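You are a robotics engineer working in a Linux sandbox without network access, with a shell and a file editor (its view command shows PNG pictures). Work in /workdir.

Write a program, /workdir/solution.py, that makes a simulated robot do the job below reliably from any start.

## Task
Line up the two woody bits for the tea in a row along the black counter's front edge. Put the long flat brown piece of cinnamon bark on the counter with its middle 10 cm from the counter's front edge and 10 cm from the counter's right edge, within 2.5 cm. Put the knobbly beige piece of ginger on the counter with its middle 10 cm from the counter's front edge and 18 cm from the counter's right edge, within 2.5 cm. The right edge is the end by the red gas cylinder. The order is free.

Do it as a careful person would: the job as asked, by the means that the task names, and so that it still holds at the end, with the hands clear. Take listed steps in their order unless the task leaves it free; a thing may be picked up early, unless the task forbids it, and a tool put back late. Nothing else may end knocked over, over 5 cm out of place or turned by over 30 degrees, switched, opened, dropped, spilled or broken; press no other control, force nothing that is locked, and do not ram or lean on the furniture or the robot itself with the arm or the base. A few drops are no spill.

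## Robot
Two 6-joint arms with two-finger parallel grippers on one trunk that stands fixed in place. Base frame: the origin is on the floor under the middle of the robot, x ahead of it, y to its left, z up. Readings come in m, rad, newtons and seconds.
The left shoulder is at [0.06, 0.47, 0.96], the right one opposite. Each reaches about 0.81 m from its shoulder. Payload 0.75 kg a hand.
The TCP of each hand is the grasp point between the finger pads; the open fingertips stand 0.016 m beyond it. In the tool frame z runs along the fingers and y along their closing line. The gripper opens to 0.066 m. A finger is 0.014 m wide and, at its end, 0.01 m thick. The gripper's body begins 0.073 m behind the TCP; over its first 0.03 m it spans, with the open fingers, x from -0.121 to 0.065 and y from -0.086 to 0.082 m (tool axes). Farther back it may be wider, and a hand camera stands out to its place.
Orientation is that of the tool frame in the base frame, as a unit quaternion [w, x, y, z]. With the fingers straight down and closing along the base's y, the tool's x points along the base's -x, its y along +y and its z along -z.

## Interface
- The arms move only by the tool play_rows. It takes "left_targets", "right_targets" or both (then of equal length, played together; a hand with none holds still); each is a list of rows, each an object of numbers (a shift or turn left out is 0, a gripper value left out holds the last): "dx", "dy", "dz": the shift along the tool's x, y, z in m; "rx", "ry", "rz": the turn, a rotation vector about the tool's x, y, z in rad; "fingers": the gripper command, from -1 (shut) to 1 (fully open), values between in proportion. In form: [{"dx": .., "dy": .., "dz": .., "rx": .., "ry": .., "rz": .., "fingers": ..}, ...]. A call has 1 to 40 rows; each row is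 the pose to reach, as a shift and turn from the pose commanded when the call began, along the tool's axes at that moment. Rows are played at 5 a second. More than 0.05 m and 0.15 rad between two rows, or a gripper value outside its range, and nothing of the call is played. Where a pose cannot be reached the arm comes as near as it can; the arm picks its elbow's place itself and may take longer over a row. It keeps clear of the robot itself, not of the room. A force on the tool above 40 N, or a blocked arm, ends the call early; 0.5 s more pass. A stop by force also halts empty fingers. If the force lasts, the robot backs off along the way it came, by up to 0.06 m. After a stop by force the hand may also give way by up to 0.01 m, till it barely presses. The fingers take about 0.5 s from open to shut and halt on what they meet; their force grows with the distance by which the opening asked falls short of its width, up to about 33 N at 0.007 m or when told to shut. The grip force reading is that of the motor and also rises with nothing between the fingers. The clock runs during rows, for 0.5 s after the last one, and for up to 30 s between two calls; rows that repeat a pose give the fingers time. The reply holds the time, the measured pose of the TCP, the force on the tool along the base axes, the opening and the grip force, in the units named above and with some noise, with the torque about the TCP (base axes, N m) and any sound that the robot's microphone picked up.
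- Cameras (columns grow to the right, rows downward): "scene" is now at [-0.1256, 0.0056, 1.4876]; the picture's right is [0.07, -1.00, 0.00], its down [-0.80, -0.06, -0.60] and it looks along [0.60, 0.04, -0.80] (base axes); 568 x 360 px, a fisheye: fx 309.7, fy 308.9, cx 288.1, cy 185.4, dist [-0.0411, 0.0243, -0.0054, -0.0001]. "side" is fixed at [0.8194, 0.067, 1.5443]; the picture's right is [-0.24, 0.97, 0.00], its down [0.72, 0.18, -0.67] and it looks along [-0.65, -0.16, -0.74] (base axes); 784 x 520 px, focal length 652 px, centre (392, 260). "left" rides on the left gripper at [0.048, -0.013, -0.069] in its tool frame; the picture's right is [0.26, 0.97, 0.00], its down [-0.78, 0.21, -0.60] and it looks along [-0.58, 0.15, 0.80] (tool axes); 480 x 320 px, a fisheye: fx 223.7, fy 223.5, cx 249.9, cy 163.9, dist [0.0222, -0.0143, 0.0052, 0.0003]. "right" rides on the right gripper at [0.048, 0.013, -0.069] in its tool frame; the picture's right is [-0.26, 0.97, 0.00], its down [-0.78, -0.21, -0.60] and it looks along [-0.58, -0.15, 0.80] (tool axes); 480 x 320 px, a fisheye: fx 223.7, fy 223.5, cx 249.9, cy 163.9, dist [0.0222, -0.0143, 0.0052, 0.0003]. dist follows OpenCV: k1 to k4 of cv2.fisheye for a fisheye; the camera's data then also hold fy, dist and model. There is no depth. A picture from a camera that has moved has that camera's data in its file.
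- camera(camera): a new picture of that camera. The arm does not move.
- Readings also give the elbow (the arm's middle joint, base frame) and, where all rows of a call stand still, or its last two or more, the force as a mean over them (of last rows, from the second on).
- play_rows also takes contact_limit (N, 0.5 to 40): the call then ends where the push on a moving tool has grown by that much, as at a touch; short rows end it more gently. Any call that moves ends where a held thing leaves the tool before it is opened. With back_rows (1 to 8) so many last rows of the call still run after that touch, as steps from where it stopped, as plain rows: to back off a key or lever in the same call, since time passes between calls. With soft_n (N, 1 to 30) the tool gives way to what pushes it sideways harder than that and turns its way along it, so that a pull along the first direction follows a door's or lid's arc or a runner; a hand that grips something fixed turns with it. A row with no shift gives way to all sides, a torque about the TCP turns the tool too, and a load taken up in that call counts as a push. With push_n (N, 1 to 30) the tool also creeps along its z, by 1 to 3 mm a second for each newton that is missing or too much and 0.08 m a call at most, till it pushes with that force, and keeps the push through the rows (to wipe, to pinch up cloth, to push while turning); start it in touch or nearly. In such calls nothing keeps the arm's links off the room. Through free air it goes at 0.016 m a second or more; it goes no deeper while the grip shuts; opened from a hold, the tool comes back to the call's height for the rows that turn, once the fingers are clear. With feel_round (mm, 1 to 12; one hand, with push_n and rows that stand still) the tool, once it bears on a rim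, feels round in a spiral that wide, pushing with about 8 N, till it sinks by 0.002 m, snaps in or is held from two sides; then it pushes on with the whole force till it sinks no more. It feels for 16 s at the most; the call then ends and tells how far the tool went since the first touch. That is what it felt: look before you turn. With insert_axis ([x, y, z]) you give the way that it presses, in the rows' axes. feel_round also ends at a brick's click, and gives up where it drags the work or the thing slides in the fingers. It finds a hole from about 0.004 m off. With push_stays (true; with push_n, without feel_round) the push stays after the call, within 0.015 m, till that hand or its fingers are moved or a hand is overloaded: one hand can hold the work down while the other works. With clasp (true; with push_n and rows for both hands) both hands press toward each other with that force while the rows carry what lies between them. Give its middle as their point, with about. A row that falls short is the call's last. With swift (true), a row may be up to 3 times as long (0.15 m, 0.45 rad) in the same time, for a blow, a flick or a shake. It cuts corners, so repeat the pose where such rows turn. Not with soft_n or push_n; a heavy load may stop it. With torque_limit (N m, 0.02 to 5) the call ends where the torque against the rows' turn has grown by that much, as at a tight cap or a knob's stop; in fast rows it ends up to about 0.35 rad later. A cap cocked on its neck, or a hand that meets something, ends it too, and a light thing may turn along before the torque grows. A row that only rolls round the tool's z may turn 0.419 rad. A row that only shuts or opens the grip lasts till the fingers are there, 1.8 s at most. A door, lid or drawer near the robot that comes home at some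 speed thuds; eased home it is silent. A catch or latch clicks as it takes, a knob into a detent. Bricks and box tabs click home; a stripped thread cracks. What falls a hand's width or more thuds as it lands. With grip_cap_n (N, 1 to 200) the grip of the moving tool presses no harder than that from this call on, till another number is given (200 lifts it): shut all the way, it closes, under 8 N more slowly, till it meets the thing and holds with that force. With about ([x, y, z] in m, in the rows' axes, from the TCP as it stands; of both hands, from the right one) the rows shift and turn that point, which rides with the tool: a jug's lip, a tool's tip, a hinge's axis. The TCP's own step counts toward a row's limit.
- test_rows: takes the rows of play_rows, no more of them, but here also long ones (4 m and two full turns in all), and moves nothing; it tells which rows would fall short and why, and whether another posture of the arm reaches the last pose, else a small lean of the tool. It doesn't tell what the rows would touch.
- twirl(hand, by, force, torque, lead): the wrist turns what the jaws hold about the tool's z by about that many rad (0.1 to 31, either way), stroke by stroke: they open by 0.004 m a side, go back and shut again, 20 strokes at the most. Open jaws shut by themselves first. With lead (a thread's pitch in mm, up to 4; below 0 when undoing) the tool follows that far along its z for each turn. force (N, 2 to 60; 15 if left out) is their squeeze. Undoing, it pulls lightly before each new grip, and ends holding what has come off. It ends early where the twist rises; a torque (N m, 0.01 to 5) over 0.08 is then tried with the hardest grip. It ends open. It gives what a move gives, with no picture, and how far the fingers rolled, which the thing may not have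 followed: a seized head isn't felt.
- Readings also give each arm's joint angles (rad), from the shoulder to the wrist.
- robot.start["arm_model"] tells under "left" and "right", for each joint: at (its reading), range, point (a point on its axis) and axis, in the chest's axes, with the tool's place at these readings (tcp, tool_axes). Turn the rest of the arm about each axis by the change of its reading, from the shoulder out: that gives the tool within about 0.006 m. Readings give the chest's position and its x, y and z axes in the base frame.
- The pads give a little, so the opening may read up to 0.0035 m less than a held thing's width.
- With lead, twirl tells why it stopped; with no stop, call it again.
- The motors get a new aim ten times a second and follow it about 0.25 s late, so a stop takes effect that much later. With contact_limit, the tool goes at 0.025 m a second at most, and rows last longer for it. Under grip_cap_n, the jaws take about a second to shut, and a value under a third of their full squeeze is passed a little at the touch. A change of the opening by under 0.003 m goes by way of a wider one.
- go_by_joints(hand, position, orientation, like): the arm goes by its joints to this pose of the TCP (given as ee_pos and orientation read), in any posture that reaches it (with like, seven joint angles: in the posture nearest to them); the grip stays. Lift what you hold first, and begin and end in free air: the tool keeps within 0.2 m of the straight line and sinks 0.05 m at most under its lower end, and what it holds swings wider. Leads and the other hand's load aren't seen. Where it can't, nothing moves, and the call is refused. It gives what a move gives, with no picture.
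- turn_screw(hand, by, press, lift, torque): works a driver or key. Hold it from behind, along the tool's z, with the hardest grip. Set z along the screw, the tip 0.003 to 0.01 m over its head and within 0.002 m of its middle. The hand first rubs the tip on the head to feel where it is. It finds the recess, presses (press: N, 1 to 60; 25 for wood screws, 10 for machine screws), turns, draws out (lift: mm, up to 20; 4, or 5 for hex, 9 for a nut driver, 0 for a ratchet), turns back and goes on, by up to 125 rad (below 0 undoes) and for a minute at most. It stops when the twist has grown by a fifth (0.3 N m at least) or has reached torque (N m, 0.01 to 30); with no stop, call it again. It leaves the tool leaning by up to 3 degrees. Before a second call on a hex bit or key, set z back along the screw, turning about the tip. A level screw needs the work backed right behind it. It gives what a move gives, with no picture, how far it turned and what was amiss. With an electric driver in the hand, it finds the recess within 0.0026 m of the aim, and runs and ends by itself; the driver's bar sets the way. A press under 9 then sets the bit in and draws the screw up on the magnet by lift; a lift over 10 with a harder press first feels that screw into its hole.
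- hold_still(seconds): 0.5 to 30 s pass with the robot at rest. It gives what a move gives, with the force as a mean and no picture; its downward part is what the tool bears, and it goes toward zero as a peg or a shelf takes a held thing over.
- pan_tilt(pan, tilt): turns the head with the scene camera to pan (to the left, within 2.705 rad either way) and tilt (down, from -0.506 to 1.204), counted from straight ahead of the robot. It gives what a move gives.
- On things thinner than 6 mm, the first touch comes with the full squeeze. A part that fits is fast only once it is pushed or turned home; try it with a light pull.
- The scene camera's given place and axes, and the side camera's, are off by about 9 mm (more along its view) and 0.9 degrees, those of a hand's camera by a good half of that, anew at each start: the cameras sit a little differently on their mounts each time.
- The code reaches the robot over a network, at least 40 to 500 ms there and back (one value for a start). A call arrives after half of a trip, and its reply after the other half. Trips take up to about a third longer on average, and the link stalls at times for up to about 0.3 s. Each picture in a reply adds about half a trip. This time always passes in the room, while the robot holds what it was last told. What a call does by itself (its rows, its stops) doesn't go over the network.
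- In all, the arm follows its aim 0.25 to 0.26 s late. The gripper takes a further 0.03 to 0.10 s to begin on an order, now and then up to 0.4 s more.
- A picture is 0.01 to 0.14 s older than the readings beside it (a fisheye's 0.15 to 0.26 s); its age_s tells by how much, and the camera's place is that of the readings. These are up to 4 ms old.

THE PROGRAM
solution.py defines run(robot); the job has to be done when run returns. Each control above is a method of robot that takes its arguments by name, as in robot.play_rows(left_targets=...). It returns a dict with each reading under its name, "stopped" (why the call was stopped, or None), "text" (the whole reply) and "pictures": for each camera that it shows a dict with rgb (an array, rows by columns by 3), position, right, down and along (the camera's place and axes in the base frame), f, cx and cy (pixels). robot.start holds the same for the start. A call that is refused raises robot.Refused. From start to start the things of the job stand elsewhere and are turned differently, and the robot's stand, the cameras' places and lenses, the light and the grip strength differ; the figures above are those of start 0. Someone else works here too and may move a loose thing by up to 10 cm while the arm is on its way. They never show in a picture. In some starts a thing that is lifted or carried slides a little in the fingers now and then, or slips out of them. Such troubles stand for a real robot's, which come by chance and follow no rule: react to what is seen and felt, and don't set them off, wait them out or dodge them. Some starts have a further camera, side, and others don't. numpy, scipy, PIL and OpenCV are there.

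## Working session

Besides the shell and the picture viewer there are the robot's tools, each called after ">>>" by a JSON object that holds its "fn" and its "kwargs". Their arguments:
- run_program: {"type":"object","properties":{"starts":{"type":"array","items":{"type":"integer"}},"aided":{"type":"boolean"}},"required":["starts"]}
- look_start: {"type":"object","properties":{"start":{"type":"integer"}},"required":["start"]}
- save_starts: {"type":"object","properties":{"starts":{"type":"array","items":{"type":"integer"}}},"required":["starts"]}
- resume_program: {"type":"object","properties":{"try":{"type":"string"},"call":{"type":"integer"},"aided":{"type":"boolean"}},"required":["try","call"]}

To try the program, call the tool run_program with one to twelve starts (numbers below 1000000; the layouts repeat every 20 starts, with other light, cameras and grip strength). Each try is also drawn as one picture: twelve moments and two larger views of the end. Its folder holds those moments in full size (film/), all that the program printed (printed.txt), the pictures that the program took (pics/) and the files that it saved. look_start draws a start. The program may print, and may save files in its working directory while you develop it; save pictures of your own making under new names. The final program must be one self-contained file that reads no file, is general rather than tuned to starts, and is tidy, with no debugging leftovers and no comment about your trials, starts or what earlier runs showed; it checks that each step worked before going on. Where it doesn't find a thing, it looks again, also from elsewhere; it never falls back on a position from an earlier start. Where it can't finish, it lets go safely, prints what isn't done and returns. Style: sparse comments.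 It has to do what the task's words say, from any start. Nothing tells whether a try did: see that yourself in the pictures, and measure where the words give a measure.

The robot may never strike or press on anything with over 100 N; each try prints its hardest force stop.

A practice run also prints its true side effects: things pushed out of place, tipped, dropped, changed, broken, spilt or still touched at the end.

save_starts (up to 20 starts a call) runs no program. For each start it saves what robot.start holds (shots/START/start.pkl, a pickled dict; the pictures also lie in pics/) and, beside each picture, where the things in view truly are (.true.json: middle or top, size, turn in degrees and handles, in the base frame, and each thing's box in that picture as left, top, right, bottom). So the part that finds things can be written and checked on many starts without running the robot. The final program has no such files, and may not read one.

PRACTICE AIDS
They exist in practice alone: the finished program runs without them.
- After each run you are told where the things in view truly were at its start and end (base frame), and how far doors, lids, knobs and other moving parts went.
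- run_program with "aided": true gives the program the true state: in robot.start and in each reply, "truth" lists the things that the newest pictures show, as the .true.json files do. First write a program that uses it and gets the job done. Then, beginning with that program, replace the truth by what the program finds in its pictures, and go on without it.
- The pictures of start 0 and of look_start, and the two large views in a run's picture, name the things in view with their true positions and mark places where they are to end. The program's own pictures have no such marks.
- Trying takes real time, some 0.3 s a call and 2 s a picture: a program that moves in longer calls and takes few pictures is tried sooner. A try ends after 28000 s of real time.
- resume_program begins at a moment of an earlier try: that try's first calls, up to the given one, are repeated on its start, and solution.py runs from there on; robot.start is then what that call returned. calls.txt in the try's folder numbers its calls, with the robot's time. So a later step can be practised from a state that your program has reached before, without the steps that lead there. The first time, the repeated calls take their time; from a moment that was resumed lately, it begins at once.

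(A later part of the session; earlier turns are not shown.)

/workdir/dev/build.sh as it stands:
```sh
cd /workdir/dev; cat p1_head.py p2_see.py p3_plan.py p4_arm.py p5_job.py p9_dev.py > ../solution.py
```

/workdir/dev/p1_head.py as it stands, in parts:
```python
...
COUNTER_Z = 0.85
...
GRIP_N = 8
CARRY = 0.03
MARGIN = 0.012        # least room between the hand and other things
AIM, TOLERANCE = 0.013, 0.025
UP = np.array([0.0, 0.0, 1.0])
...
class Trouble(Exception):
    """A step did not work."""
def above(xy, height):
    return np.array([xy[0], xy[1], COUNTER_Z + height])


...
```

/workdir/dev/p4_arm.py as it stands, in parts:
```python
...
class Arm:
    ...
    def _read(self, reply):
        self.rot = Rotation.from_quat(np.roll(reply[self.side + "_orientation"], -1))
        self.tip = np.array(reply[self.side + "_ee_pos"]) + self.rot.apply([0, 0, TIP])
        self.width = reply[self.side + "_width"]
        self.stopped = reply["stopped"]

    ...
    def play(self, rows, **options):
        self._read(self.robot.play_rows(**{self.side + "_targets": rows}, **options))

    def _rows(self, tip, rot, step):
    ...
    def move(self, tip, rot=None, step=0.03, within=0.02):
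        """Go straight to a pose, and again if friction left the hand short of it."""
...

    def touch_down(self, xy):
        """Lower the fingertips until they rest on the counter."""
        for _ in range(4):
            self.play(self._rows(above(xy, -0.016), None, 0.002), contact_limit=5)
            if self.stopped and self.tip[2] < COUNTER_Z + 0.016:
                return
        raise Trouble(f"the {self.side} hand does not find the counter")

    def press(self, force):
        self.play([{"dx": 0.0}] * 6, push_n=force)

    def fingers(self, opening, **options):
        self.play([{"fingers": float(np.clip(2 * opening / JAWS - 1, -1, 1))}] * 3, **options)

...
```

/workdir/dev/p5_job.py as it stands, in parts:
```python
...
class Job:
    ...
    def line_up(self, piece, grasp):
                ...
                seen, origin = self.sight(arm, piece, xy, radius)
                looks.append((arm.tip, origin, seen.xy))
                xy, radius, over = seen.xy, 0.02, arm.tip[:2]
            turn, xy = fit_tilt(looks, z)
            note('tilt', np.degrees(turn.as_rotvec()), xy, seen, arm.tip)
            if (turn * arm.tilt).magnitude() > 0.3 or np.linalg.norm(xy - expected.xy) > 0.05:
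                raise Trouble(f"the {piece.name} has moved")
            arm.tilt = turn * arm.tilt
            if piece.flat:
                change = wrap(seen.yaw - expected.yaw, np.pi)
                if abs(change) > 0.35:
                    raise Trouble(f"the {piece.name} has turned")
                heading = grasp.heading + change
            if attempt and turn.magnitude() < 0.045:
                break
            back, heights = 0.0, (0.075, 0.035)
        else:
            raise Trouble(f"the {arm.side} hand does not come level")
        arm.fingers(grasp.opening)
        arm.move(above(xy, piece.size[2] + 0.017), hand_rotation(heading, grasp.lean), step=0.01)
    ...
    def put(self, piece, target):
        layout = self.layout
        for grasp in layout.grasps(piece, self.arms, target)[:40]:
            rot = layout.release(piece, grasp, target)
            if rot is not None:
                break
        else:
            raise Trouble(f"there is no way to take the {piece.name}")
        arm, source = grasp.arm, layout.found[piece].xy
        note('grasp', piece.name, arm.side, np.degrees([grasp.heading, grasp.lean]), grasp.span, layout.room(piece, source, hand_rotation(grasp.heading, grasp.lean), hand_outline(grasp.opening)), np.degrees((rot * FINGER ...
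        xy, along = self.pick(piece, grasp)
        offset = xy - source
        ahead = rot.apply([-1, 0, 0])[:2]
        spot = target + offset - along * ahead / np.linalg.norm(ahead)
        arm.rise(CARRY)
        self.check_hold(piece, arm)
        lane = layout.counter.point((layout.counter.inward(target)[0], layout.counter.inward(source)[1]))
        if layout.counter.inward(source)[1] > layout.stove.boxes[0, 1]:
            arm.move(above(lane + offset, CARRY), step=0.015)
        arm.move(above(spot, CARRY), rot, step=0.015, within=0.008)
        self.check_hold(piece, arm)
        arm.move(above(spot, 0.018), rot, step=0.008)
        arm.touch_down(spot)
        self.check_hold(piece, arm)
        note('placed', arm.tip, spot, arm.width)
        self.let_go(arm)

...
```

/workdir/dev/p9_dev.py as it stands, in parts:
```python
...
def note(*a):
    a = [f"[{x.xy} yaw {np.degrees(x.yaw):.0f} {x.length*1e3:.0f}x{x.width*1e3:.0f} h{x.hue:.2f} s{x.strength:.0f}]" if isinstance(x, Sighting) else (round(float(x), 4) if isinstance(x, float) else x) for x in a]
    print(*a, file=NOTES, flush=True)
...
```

```bash
cd /workdir/runs; for s in 3 9 1; do echo == $s; cat 010_start$s/notes.txt; done
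```

```text
== 3
survey [ 0.2024 -0.2037] [0.3654 0.4356] {'cinnamon': (array([0.0733, 0.2249]), np.float64(109.33799582389358)), 'ginger': (array([0.1627, 0.1645]), np.float64(179.77690424551508))}
grasp cinnamon right [109.338   0.   ] 0.009 0.0363 [109.338   0.      0.   ]
tilt [0.0253 1.3768 0.    ] [0.269  0.0297] [[0.2711 0.0295] yaw 112 43x8 h0.35 s54] [0.2857 0.0005 0.9376]
tilt [-1.5053  0.1813  0.    ] [0.2697 0.0281] [[0.2698 0.0291] yaw 112 43x8 h0.35 s53] [0.2707 0.0298 0.8905]
down [0.2683 0.0272 0.8643] -0.005 0.0003 [[0.27   0.0225] yaw 112 38x7 h0.36 s45]
press [0.2692 0.0293 0.8584]
shut [0.2681 0.0288 0.8559] 0.0002
survey [ 0.2024 -0.2037] [0.3657 0.4362] {'cinnamon': (array([0.0734, 0.2249]), np.float64(109.0050172056351)), 'ginger': (array([0.1626, 0.1645]), np.float64(179.22304667343312))}
grasp cinnamon right [109.005   0.   ] 0.009 0.0367 [109.005   0.      0.   ]
tilt [ 1.3884 -0.7723  0.    ] [0.2703 0.0298] [[0.2692 0.0275] yaw 111 43x8 h0.35 s52] [ 0.2847 -0.0019  0.9368]
tilt [-1.0161 -0.0298  0.    ] [0.2703 0.0285] [[0.2703 0.0291] yaw 112 43x8 h0.35 s54] [0.2703 0.0308 0.8908]
down [0.2699 0.0294 0.8513] -0.0012 0.0004 [[0.27   0.0282] yaw 111 44x8 h0.36 s38]
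press [0.271  0.0294 0.8512]
shut [0.2706 0.0299 0.8513] 0.025
survey [ 0.2034 -0.2037] [0.3649 0.436 ] {'cinnamon': (array([0.0726, 0.2246]), np.float64(108.99708084322627)), 'ginger': (array([0.1615, 0.1644]), np.float64(178.63713689695624))}
grasp cinnamon right [108.9971   0.    ] 0.009 0.0368 [108.9971   0.       0.    ]
tilt [-0.0709  0.7116  0.    ] [0.269  0.0277] [[0.2701 0.0277] yaw 112 43x8 h0.35 s59] [ 0.2851 -0.0011  0.9372]
tilt [0.3119 0.127  0.    ] [0.2695 0.0288] [[0.2696 0.0286] yaw 112 43x8 h0.35 s55] [0.269  0.0294 0.89  ]
down [0.2687 0.0277 0.8643] -0.0054 0.0006 [[0.2701 0.0225] yaw 112 38x7 h0.36 s42]
press [0.2693 0.0296 0.8606]
shut [0.2691 0.0286 0.8558] 0.0003
survey [ 0.2024 -0.2037] [0.3655 0.4357] {'cinnamon': (array([0.0734, 0.2251]), np.float64(108.61828314526534)), 'ginger': (array([0.1628, 0.1644]), np.float64(178.88917349594007))}
grasp cinnamon right [108.6183   0.    ] 0.009 0.0363 [108.6183   0.       0.    ]
tilt [ 1.08   -0.0767  0.    ] [0.2689 0.0305] [[0.2689 0.0288] yaw 111 43x8 h0.35 s54] [0.285  0.0004 0.9348]
tilt [-1.939   0.7943  0.    ] [0.2688 0.028 ] [[0.2692 0.0291] yaw 112 43x8 h0.35 s51] [0.2676 0.0298 0.8861]
down [0.2707 0.0319 0.8587] -0.0066 0.0031 [[0.2703 0.0246] yaw 112 40x8 h0.36 s41]
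press [0.2717 0.0346 0.8544]
shut [0.2719 0.0345 0.8525] 0.0071
survey [ 0.2024 -0.2037] [0.366  0.4357] {'cinnamon': (array([0.1019, 0.0967]), np.float64(108.03902501001926)), 'ginger': (array([0.1629, 0.1643]), np.float64(177.99863273370923))}
grasp ginger right [-2.0014  0.    ] 0.021 0.0199 [-2.0014  0.      0.    ]
tilt [ 1.9902 -0.992   0.    ] [ 0.3599 -0.0312] [[ 0.3584 -0.0339] yaw -180 24x17 h0.61 s68] [ 0.3408 -0.0393  0.9355]
tilt [-0.0483  0.1438  0.    ] [ 0.3595 -0.0326] [[ 0.3596 -0.0326] yaw -179 24x17 h0.61 s55] [ 0.3604 -0.0296  0.8888]
down [ 0.3586 -0.0343  0.852 ] -0.0003 0.0014 [[ 0.3584 -0.0329] yaw 178 25x16 h0.61 s52]
shut [ 0.3593 -0.0355  0.8531] 0.0192
placed [ 0.2958 -0.014   0.8539] [ 0.2959 -0.0167] 0.0192
survey [ 0.2024 -0.2037] [0.3663 0.4353] {'cinnamon': (array([0.1017, 0.0971]), np.float64(106.60905204071656)), 'ginger': (array([0.0993, 0.1827]), np.float64(-179.92645625246257))}
== 9
survey [ 0.2038 -0.1439] [0.3722 0.4438] {'cinnamon': (array([0.092 , 0.3294]), np.float64(108.88006831883227)), 'ginger': (array([0.2281, 0.0616]), np.float64(119.4706513950283))}
grasp cinnamon left [-71.1199   5.    ] 0.009 0.0112 [-71.1199  -5.       0.    ]
tilt [ 0.5232 -4.9635  0.    ] [0.2899 0.1769] [[0.2829 0.1757] yaw 109 43x9 h0.35 s36] [0.294  0.2048 0.9355]
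tilt [ 0.0215 -0.1578  0.    ] [0.2913 0.1754] [[0.2912 0.1754] yaw 109 44x9 h0.35 s40] [0.2893 0.1756 0.8891]
down [0.2915 0.1751 0.8521] 0.0004 -0.0007 [[0.2907 0.1754] yaw 109 45x9 h0.34 s31]
press [0.2914 0.1752 0.8522]
shut [0.2971 0.1768 0.8515] 0.0071
placed [ 0.2946 -0.0533  0.853 ] [ 0.2952 -0.0546] 0.007
survey [ 0.2038 -0.1429] [0.3728 0.443 ] {'cinnamon': (array([0.0944, 0.0921]), np.float64(111.01742734078154)), 'ginger': (array([0.2281, 0.0605]), np.float64(120.34209632150713))}
grasp ginger right [120.3421   0.    ] 0.021 0.0852 [120.3421   0.       0.    ]
tilt [0.3206 1.9263 0.    ] [ 0.4224 -0.0883] [[ 0.4249 -0.0891] yaw 93 22x17 h0.63 s51] [ 0.4469 -0.1063  0.9275]
tilt [1.077  0.2777 0.    ] [ 0.4205 -0.0865] [[ 0.4206 -0.0872] yaw 93 22x17 h0.61 s52] [ 0.4239 -0.0883  0.8933]
survey [ 0.2038 -0.1439] [0.3727 0.4446] {'cinnamon': (array([0.0944, 0.093 ]), np.float64(110.41193115316369)), 'ginger': (array([0.2282, 0.0615]), np.float64(120.84978182061054))}
grasp ginger right [120.8498   0.    ] 0.021 0.0856 [120.8498   0.       0.    ]
tilt [-1.3222 -0.1198  0.    ] [ 0.422  -0.0881] [[ 0.4217 -0.0864] yaw 90 23x17 h0.62 s50] [ 0.4468 -0.1058  0.9274]
tilt [-0.193   0.1629  0.    ] [ 0.4207 -0.0882] [[ 0.4208 -0.0881] yaw 96 23x17 h0.61 s44] [ 0.4229 -0.0894  0.8915]
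survey [ 0.2038 -0.1429] [0.3723 0.4433] {'cinnamon': (array([0.0943, 0.0921]), np.float64(111.08379918464058)), 'ginger': (array([0.2283, 0.0603]), np.float64(120.47208100464849))}
grasp ginger right [120.4721   0.    ] 0.021 0.0855 [120.4721   0.       0.    ]
tilt [ 0.3254 -0.0214  0.    ] [ 0.4218 -0.088 ] [[ 0.4218 -0.0884] yaw 93 22x17 h0.64 s54] [ 0.4449 -0.1072  0.927 ]
tilt [0.7801 0.3899 0.    ] [ 0.4201 -0.0872] [[ 0.4203 -0.0876] yaw 92 22x17 h0.61 s51] [ 0.4233 -0.0881  0.8909]
down [ 0.4194 -0.0856  0.8514] -0.0034 0.0002 [[ 0.4209 -0.0886] yaw 98 23x17 h0.60 s37]
shut [ 0.4195 -0.0855  0.8515] 0.0192
placed [0.2914 0.0338 0.8643] [0.2928 0.036 ] 0.0192
survey [ 0.2038 -0.1429] [0.3722 0.4434] {'cinnamon': (array([0.0942, 0.0923]), np.float64(110.58639097339142)), 'ginger': (array([0.0971, 0.174 ]), np.float64(140.85239017406147))}
== 1
survey [ 0.2102 -0.1635] [0.3625 0.4352] {'cinnamon': (array([0.1401, 0.3408]), np.float64(111.86090604649239)), 'ginger': (array([0.2123, 0.1754]), np.float64(148.2000199452184))}
grasp cinnamon left [21.8609 25.    ] 0.042 0.0124 [ 11.8609 -25.       0.    ]
tilt [-1.671  -1.1786  0.    ] [0.3442 0.1912] [[0.3428 0.1938] yaw 107 41x8 h0.36 s49] [0.3266 0.1642 0.9345]
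tilt [1.2606 1.4064 0.    ] [0.3418 0.1928] [[0.3428 0.1918] yaw 108 40x8 h0.36 s49] [0.3445 0.1905 0.8958]
down [0.3436 0.1924 0.8544] 0.0007 -0.0002 [[0.3402 0.1911] yaw 105 39x9 h0.38 s30]
press [0.3439 0.192  0.8545]
shut [0.3451 0.194  0.8539] 0.0415
survey [ 0.2102 -0.163 ] [0.3625 0.4352] {'cinnamon': (array([0.0976, 0.0994]), np.float64(105.45238686392061)), 'ginger': (array([0.2123, 0.1747]), np.float64(145.25796445541425))}
grasp ginger right [55.258 15.   ] 0.027 0.0415 [ 55.258 -15.      0.   ]
tilt [-2.7091 -2.9054  0.    ] [0.4127 0.0229] [[0.4095 0.027 ] yaw 112 23x17 h0.59 s56] [ 0.4085 -0.0058  0.9325]
tilt [-0.0434  0.1456  0.    ] [0.41   0.0236] [[0.4101 0.0236] yaw 119 23x17 h0.60 s51] [0.4133 0.0248 0.8901]
down [0.4107 0.0231 0.8556] -0.0031 0.0021 [[0.4072 0.0217] yaw 91 22x17 h0.66 s40]
shut [0.4096 0.021  0.8586] 0.0256
survey [ 0.2092 -0.163 ] [0.3638 0.4347] {'cinnamon': (array([0.0987, 0.0991]), np.float64(106.27564562625646)), 'ginger': (array([0.1068, 0.1852]), np.float64(78.41649661464578))}
```

```bash
cd /workdir/runs; cut -c1-330 010_start1/trace.txt | sed -n 12,80p
```

```text
12 left 3 {'dx': 0.0109, 'dy': -0.0044, 'dz': 0.0209, 'rx': -0.0058, 'ry': 0.017, 'rz': -0.0108} {} -> [0.3205, 0.1613, 1.0001] [0.4, -3.1, 6.9] 0.0618 0.0 None []
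13 camera {'camera': 'left'} [('cinn', [0.339, 0.185, 0.852], -70.0, 0), ('ging', [0.411, 0.021, 0.857], 129.0, 0)]
14 left 4 {'dx': 0.0213, 'dy': 0.0006, 'dz': 0.0459, 'rx': -0.0124, 'ry': -0.0017, 'rz': 0.0088} {} -> [0.3204, 0.1617, 0.949] [0.2, -4.2, 7.6] 0.0618 0.1 None []
15 camera {'camera': 'left'} [('cinn', [0.339, 0.185, 0.852], -70.0, 0), ('ging', [0.411, 0.021, 0.857], 129.0, 0)]
16 left 3 {'dx': -0.0201, 'dy': 0.0186, 'dz': 0.0196, 'rx': 0.0026, 'ry': 0.006, 'rz': 0.096} {} -> [0.337, 0.1883, 0.9287] [6.6, -14.9, 1.8] 0.0618 0.0 None []
17 camera {'camera': 'left'} [('cinn', [0.339, 0.185, 0.852], -70.0, 0), ('ging', [0.411, 0.021, 0.857], 129.0, 0)]
18 left 3 {'dx': 0.012, 'dy': -0.0014, 'dz': 0.0265, 'rx': 0.0311, 'ry': -0.0016, 'rz': -0.0079} {} -> [0.3382, 0.1885, 0.9104] [2.1, -3.7, 5.8] 0.0618 0.1 None []
19 camera {'camera': 'left'} [('cinn', [0.339, 0.185, 0.852], -70.0, 0), ('ging', [0.411, 0.021, 0.857], 129.0, 0)]
20 left 3 {'fingers': 0.8788} {} -> [0.3381, 0.1888, 0.91] [0.9, -2.7, 6.6] 0.0618 0.1 None []
21 left 4 {'dx': 0.0126, 'dy': 0.0021, 'dz': 0.0224, 'rx': -0.0076, 'ry': -0.0143, 'rz': -0.0363} {} -> [0.3375, 0.1915, 0.8855] [2.3, -2.8, 6.5] 0.0618 0.0 None []
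22 camera {'camera': 'left'} [('cinn', [0.339, 0.185, 0.852], -70.0, 0), ('ging', [0.411, 0.021, 0.857], 129.0, 0)]
23 left 20 {'dx': 0.0137, 'dy': -0.0007, 'dz': 0.0345, 'rx': 0.0, 'ry': 0.0, 'rz': 0.0} {'contact_limit': 5} -> [0.3371, 0.1902, 0.8689] [-1.5, 1.4, 0.6] 0.0622 0.2 stopped in row 12 (left hand): the force on the tool changed by as much as was asked; the commanded pose now lies on the row's line, as far along as the tool got []
24 camera {'camera': 'left'} [('cinn', [0.339, 0.185, 0.852], -70.0, 0), ('ging', [0.411, 0.021, 0.857], 129.0, 0)]
25 left 6 {'dx': 0.0} {'push_n': 3} -> [0.3374, 0.1898, 0.869] [-4.9, -0.2, 13.3] 0.0629 2.9 None []
26 left 3 {'fingers': -1.0} {'grip_cap_n': 8} -> [0.3386, 0.1918, 0.8683] [-4.0, 0.8, 10.5] 0.0415 6.9 None []
27 left 3 {'dx': -0.0113, 'dy': -0.0, 'dz': -0.0236, 'rx': 0.0, 'ry': 0.0, 'rz': 0.0} {} -> [0.3369, 0.1938, 0.8785] [-1.7, 1.0, -10.9] 0.0409 6.9 None []
28 left 3 {'dx': -0.0078, 'dy': -0.0024, 'dz': -0.0141, 'rx': 0.0, 'ry': 0.0, 'rz': 0.0} {} -> [0.3387, 0.1915, 0.8939] [-0.8, 1.1, -10.3] 0.0409 7.0 None []
29 left 4 {'dx': 0.0393, 'dy': 0.0115, 'dz': -0.0186, 'rx': 0.0, 'ry': 0.0, 'rz': 0.0} {} -> [0.2984, 0.1848, 0.8998] [9.4, -14.8, -4.3] 0.0409 6.7 None []
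30 left 17 {'dx': 0.0704, 'dy': -0.2224, 'dz': -0.0307, 'rx': 0.0575, 'ry': -0.0013, 'rz': 0.1048} {} -> [0.2963, -0.0472, 0.9041] [-7.7, 30.1, -2.7] 0.0409 6.4 None []
31 left 2 {'dx': 0.0042, 'dy': -0.0033, 'dz': 0.0087, 'rx': -0.0076, 'ry': 0.0081, 'rz': 0.0121} {} -> [0.2971, -0.0513, 0.8947] [-8.1, 31.4, -2.8] 0.0408 7.1 None []
32 left 3 {'dx': 0.0052, 'dy': 0.0008, 'dz': 0.0111, 'rx': -0.0034, 'ry': 0.0027, 'rz': 0.0007} {} -> [0.2967, -0.0529, 0.8867] [-1.1, 1.6, 3.8] 0.0408 6.1 None []
33 left 21 {'dx': 0.0158, 'dy': 0.0023, 'dz': 0.0349, 'rx': 0.0, 'ry': 0.0, 'rz': 0.0} {'contact_limit': 5} -> [0.2963, -0.0515, 0.8861] [-5.9, 19.9, -4.3] 0.0408 6.8 stopped in row 2 (left hand): the force on the tool changed by as much as was asked; the commanded pose now lies on the row's line, as far along as the tool got []
34 left 20 {'dx': 0.0153, 'dy': 0.0005, 'dz': 0.0344, 'rx': 0.0, 'ry': 0.0, 'rz': 0.0} {'contact_limit': 5} -> [0.2954, -0.0512, 0.8881] [0.5, -1.3, 1.4] 0.0408 6.3 stopped in row 2 (left hand): the force on the tool changed by as much as was asked; the commanded pose now lies on the row's line, as far along as the tool got []
35 left 21 {'dx': 0.0152, 'dy': -0.0002, 'dz': 0.0366, 'rx': 0.0, 'ry': 0.0, 'rz': 0.0} {'contact_limit': 5} -> [0.2955, -0.0512, 0.8881] [-1.5, 5.3, -1.2] 0.0408 6.9 stopped in row 2 (left hand): the force on the tool changed by as much as was asked; the commanded pose now lies on the row's line, as far along as the tool got []
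36 left 21 {'dx': 0.0153, 'dy': -0.0002, 'dz': 0.0366, 'rx': 0.0, 'ry': 0.0, 'rz': 0.0} {'contact_limit': 5} -> [0.2955, -0.0513, 0.8882] [-0.7, 7.6, -0.8] 0.0408 6.8 stopped in row 3 (left hand): the force on the tool changed by as much as was asked; the commanded pose now lies on the row's line, as far along as the tool got []
37 left 3 {'fingers': 0.4182} {} -> [0.2955, -0.0514, 0.8883] [-1.0, 5.7, -1.3] 0.0465 0.0 None []
38 left 3 {'fingers': 0.7727} {} -> [0.2954, -0.0514, 0.8884] [-1.6, 5.6, -1.6] 0.0589 0.0 None []
39 left 3 {'dx': -0.011, 'dy': 0.0004, 'dz': -0.0236, 'rx': 0.0, 'ry': 0.0, 'rz': 0.0} {} -> [0.2955, -0.0495, 0.9031] [-3.2, 12.2, -7.7] 0.0589 0.0 None []
40 left 2 {'dx': -0.0044, 'dy': -0.0017, 'dz': -0.0106, 'rx': 0.0, 'ry': 0.0, 'rz': 0.0} {} -> [0.2962, -0.0516, 0.918] [-5.3, 17.4, -7.6] 0.0589 0.0 None []
41 left 5 {'dx': -0.0306, 'dy': 0.0303, 'dz': -0.0803, 'rx': 0.0, 'ry': 0.0, 'rz': 0.0} {} -> [0.2855, -0.0264, 0.9964] [-0.6, 5.6, -9.5] 0.0589 0.1 None []
42 left 12 {'dx': -0.2106, 'dy': 0.3403, 'dz': -0.0187, 'rx': 0.1656, 'ry': -0.5308, 'rz': 0.1304} {} -> [0.3977, 0.3416, 1.1223] [9.6, -11.0, 7.3] 0.0589 0.0 None []
43 pan_tilt {'pan': 0.05, 'tilt': 0.92} [('cinn', [0.295, -0.055, 0.852], -76.0, 0), ('ging', [0.411, 0.021, 0.857], 129.0, 0)]
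44 hold_still {'seconds': 0.5} [('cinn', [0.295, -0.055, 0.852], -76.0, 0), ('ging', [0.411, 0.021, 0.857], 129.0, 0)]
45 camera {'camera': 'scene'} [('cinn', [0.295, -0.055, 0.852], -76.0, 0), ('ging', [0.411, 0.021, 0.857], 129.0, 0)]
46 right 3 {'fingers': 0.5455} {} -> [0.3965, -0.3381, 1.118] [-0.8, 0.3, 1.6] 0.0505 0.1 None []
47 right 13 {'dx': 0.0793, 'dy': 0.325, 'dz': 0.07, 'rx': -0.5524, 'ry': 0.6432, 'rz': -0.8053} {} -> [0.407, -0.015, 1.0133] [-14.6, -19.5, -7.4] 0.0505 0.1 None []
48 right 2 {'dx': 0.0029, 'dy': 0.0027, 'dz': 0.0177, 'rx': -0.0097, 'ry': -0.0108, 'rz': -0.0034} {} -> [0.4067, -0.0091, 0.9944] [7.1, 9.4, 6.9] 0.0505 0.1 None []
49 camera {'camera': 'right'} [('cinn', [0.295, -0.055, 0.852], -76.0, 0), ('ging', [0.411, 0.021, 0.857], 129.0, 0)]
50 right 4 {'dx': 0.0114, 'dy': -0.0001, 'dz': 0.0425, 'rx': 0.0012, 'ry': -0.0007, 'rz': -0.0021} {} -> [0.4062, -0.0092, 0.948] [7.3, 11.3, 4.0] 0.0505 0.1 None []
51 camera {'camera': 'right'} [('cinn', [0.295, -0.055, 0.852], -76.0, 0), ('ging', [0.411, 0.021, 0.857], 129.0, 0)]
52 right 3 {'dx': -0.023, 'dy': 0.0118, 'dz': 0.014, 'rx': -0.0663, 'ry': -0.0117, 'rz': 0.0203} {} -> [0.4099, 0.0177, 0.944] [-17.9, -22.8, -5.7] 0.0505 0.0 None []
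53 camera {'camera': 'right'} [('cinn', [0.295, -0.055, 0.852], -76.0, 0), ('ging', [0.411, 0.021, 0.857], 129.0, 0)]
54 right 4 {'dx': 0.0118, 'dy': -0.0029, 'dz': 0.0419, 'rx': -0.0003, 'ry': 0.0031, 'rz': 0.0091} {} -> [0.4117, 0.0205, 0.9054] [2.8, 4.1, 6.4] 0.0505 0.1 None []
55 camera {'camera': 'right'} [('cinn', [0.295, -0.055, 0.852], -76.0, 0), ('ging', [0.411, 0.021, 0.857], 129.0, 0)]
56 right 3 {'fingers': 0.5455} {} -> [0.4112, 0.0203, 0.9048] [1.9, 3.4, 5.1] 0.0505 0.1 None []
57 right 2 {'dx': 0.0046, 'dy': 0.0012, 'dz': 0.0076, 'rx': 0.0045, 'ry': 0.0058, 'rz': -0.0006} {} -> [0.4097, 0.018, 0.8937] [2.4, 1.7, 3.4] 0.0505 0.1 None []
58 camera {'camera': 'right'} [('cinn', [0.295, -0.055, 0.852], -76.0, 0), ('ging', [0.411, 0.021, 0.857], 129.0, 0)]
59 right 24 {'dx': 0.0115, 'dy': -0.0015, 'dz': 0.0428, 'rx': 0.0, 'ry': 0.0, 'rz': 0.0} {'contact_limit': 5} -> [0.4091, 0.0189, 0.871] [-4.7, -6.5, -1.2] 0.0505 0.4 stopped in row 16 (right hand): the force on the tool changed by as much as was asked; the commanded pose now lies on the row's line, as far along as the tool got 
60 camera {'camera': 'right'} [('cinn', [0.295, -0.055, 0.852], -76.0, 0), ('ging', [0.411, 0.021, 0.857], 129.0, 0)]
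61 right 3 {'fingers': -1.0} {'grip_cap_n': 8} -> [0.4081, 0.0171, 0.874] [-3.5, -5.6, 1.5] 0.0256 6.8 None []
62 right 3 {'dx': -0.0055, 'dy': 0.0014, 'dz': -0.0207, 'rx': 0.0, 'ry': 0.0, 'rz': 0.0} {} -> [0.4068, 0.0152, 0.8833] [-7.0, -9.6, -5.5] 0.0256 7.0 None []
63 right 2 {'dx': -0.0054, 'dy': 0.0008, 'dz': -0.0112, 'rx': 0.0, 'ry': 0.0, 'rz': 0.0} {} -> [0.4085, 0.0171, 0.8964] [-7.8, -11.4, -6.4] 0.0256 6.5 None []
64 right 9 {'dx': 0.0578, 'dy': 0.0977, 'dz': -0.0067, 'rx': -0.0029, 'ry': -0.0323, 'rz': 0.0008} {} -> [0.3022, 0.0261, 0.8954] [-8.2, -17.1, -1.0] 0.0146 0.2 stopped in row 9 (right hand): the held thing left the tool; the commanded pose is now the measured one []
65 right 3 {'fingers': -0.3758} {} -> [0.3034, 0.0267, 0.8962] [-8.3, -15.1, -1.3] 0.0212 0.1 None []
66 right 3 {'fingers': 0.0061} {} -> [0.3035, 0.0268, 0.8962] [-4.8, -10.2, 0.4] 0.0329 0.2 None []
67 right 3 {'dx': -0.0051, 'dy': 0.0012, 'dz': -0.0184, 'rx': 0.0, 'ry': 0.0, 'rz': 0.0} {} -> [0.3025, 0.0247, 0.9026] [-3.8, -8.7, -6.5] 0.0329 0.0 None []
68 right 2 {'dx': -0.0057, 'dy': 0.0012, 'dz': -0.0118, 'rx': 0.0, 'ry': 0.0, 'rz': 0.0} {} -> [0.3037, 0.0266, 0.9133] [-4.0, -6.3, -7.8] 0.0329 0.1 None []
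69 right 2 {'dx': -0.0005, 'dy': 0.0001, 'dz': -0.0021, 'rx': 0.0, 'ry': 0.0, 'rz': 0.0} {} -> [0.3038, 0.0273, 0.9162] [-3.6, -7.8, -7.3] 0.0329 0.1 None []
70 right 5 {'dx': 0.005, 'dy': 0.0008, 'dz': -0.0934, 'rx': 0.0, 'ry': 0.0, 'rz': 0.0} {} -> [0.2912, 0.0015, 0.9987] [-0.3, -0.1, -8.2] 0.0329 0.0 None []
71 right 11 {'dx': 0.1794, 'dy': -0.2754, 'dz': -0.1836, 'rx': 0.5368, 'ry': -0.6757, 'rz': 0.816} {} -> [0.3963, -0.34, 1.1245] [8.6, 7.1, 6.5] 0.0329 0.1 None []
72 pan_tilt {'pan': 0.05, 'tilt': 0.92} [('cinn', [0.295, -0.055, 0.852], -76.0, 0), ('ging', [0.305, 0.032, 0.857], 82.0, 0)]
73 hold_still {'seconds': 0.5} [('cinn', [0.295, -0.055, 0.852], -76.0, 0), ('ging', [0.305, 0.032, 0.857], 82.0, 0)]
74 camera {'camera': 'scene'} [('cinn', [0.295, -0.055, 0.852], -76.0, 0), ('ging', [0.305, 0.032, 0.857], 82.0, 0)]
```

```bash
cd /workdir/dev; python - <<'E'
import re
s=open('p4_arm.py').read()
a=s.index("    def touch_down"); b=s.index("    def fingers")
s=s[:a]+'''    def nudge(self, shift):
        self.play(self._rows(self.tip + shift, None, 0.01))
        if self.stopped:
            raise Trouble(f"the {self.side} arm {self.stopped}")

    def touch_down(self, xy):
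        """Lower the fingertips until they stall on the counter, then take the load off them."""
        self.move(above(xy, 0.014), step=0.008)
        lag, drag = 0.0, max(self.load, 4)
        log = [(self.tip[2], self.load)]
        for _ in range(24):
            height = self.tip[2]
            self.nudge(np.append((xy - self.tip[:2]) * (0.0 if lag else 0.4), -STEP))
            log.append((self.tip[2], self.load))
            sunk = height - self.tip[2]
            if sunk > 0.5 * STEP:
                lag, drag = 0.0, self.load
                continue
            lag += STEP - sunk
            if lag > 1.4 * STEP and self.load > max(drag, 4) + 6:
                self.nudge(UP * (lag + STEP))
                log.append((self.tip[2], self.load))
                note('touch', ' '.join(f'{(z-COUNTER_Z)*1e3:.1f}/{f:.0f}' for z, f in log), (self.tip[:2] - xy) * 1e3)
                return
        note('touch', ' '.join(f'{(z-COUNTER_Z)*1e3:.1f}/{f:.0f}' for z, f in log))
        raise Trouble(f"the {self.side} hand does not find the counter")

'''+s[b:]
s=s.replace('''        self.stopped = reply["stopped"]''','''        self.load = reply[self.side + "_wrist_force"][2]
        self.stopped = reply["stopped"]''')
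open('p4_arm.py','w').write(s)
s=open('p1_head.py').read()
s=s.replace("CARRY = 0.03\n","CARRY = 0.03\nSTEP = 0.002          # when feeling for the counter\n")
open('p1_head.py','w').write(s)
s=open('p5_job.py').read()
s=s.replace('''        if piece.flat:
            arm.press(3)
            note('press', arm.tip)
''','')
s=s.replace('''        arm.move(above(spot, 0.018), rot, step=0.008)
''','')
open('p5_job.py','w').write(s)
E
bash build.sh
```

```text
(no output)
```

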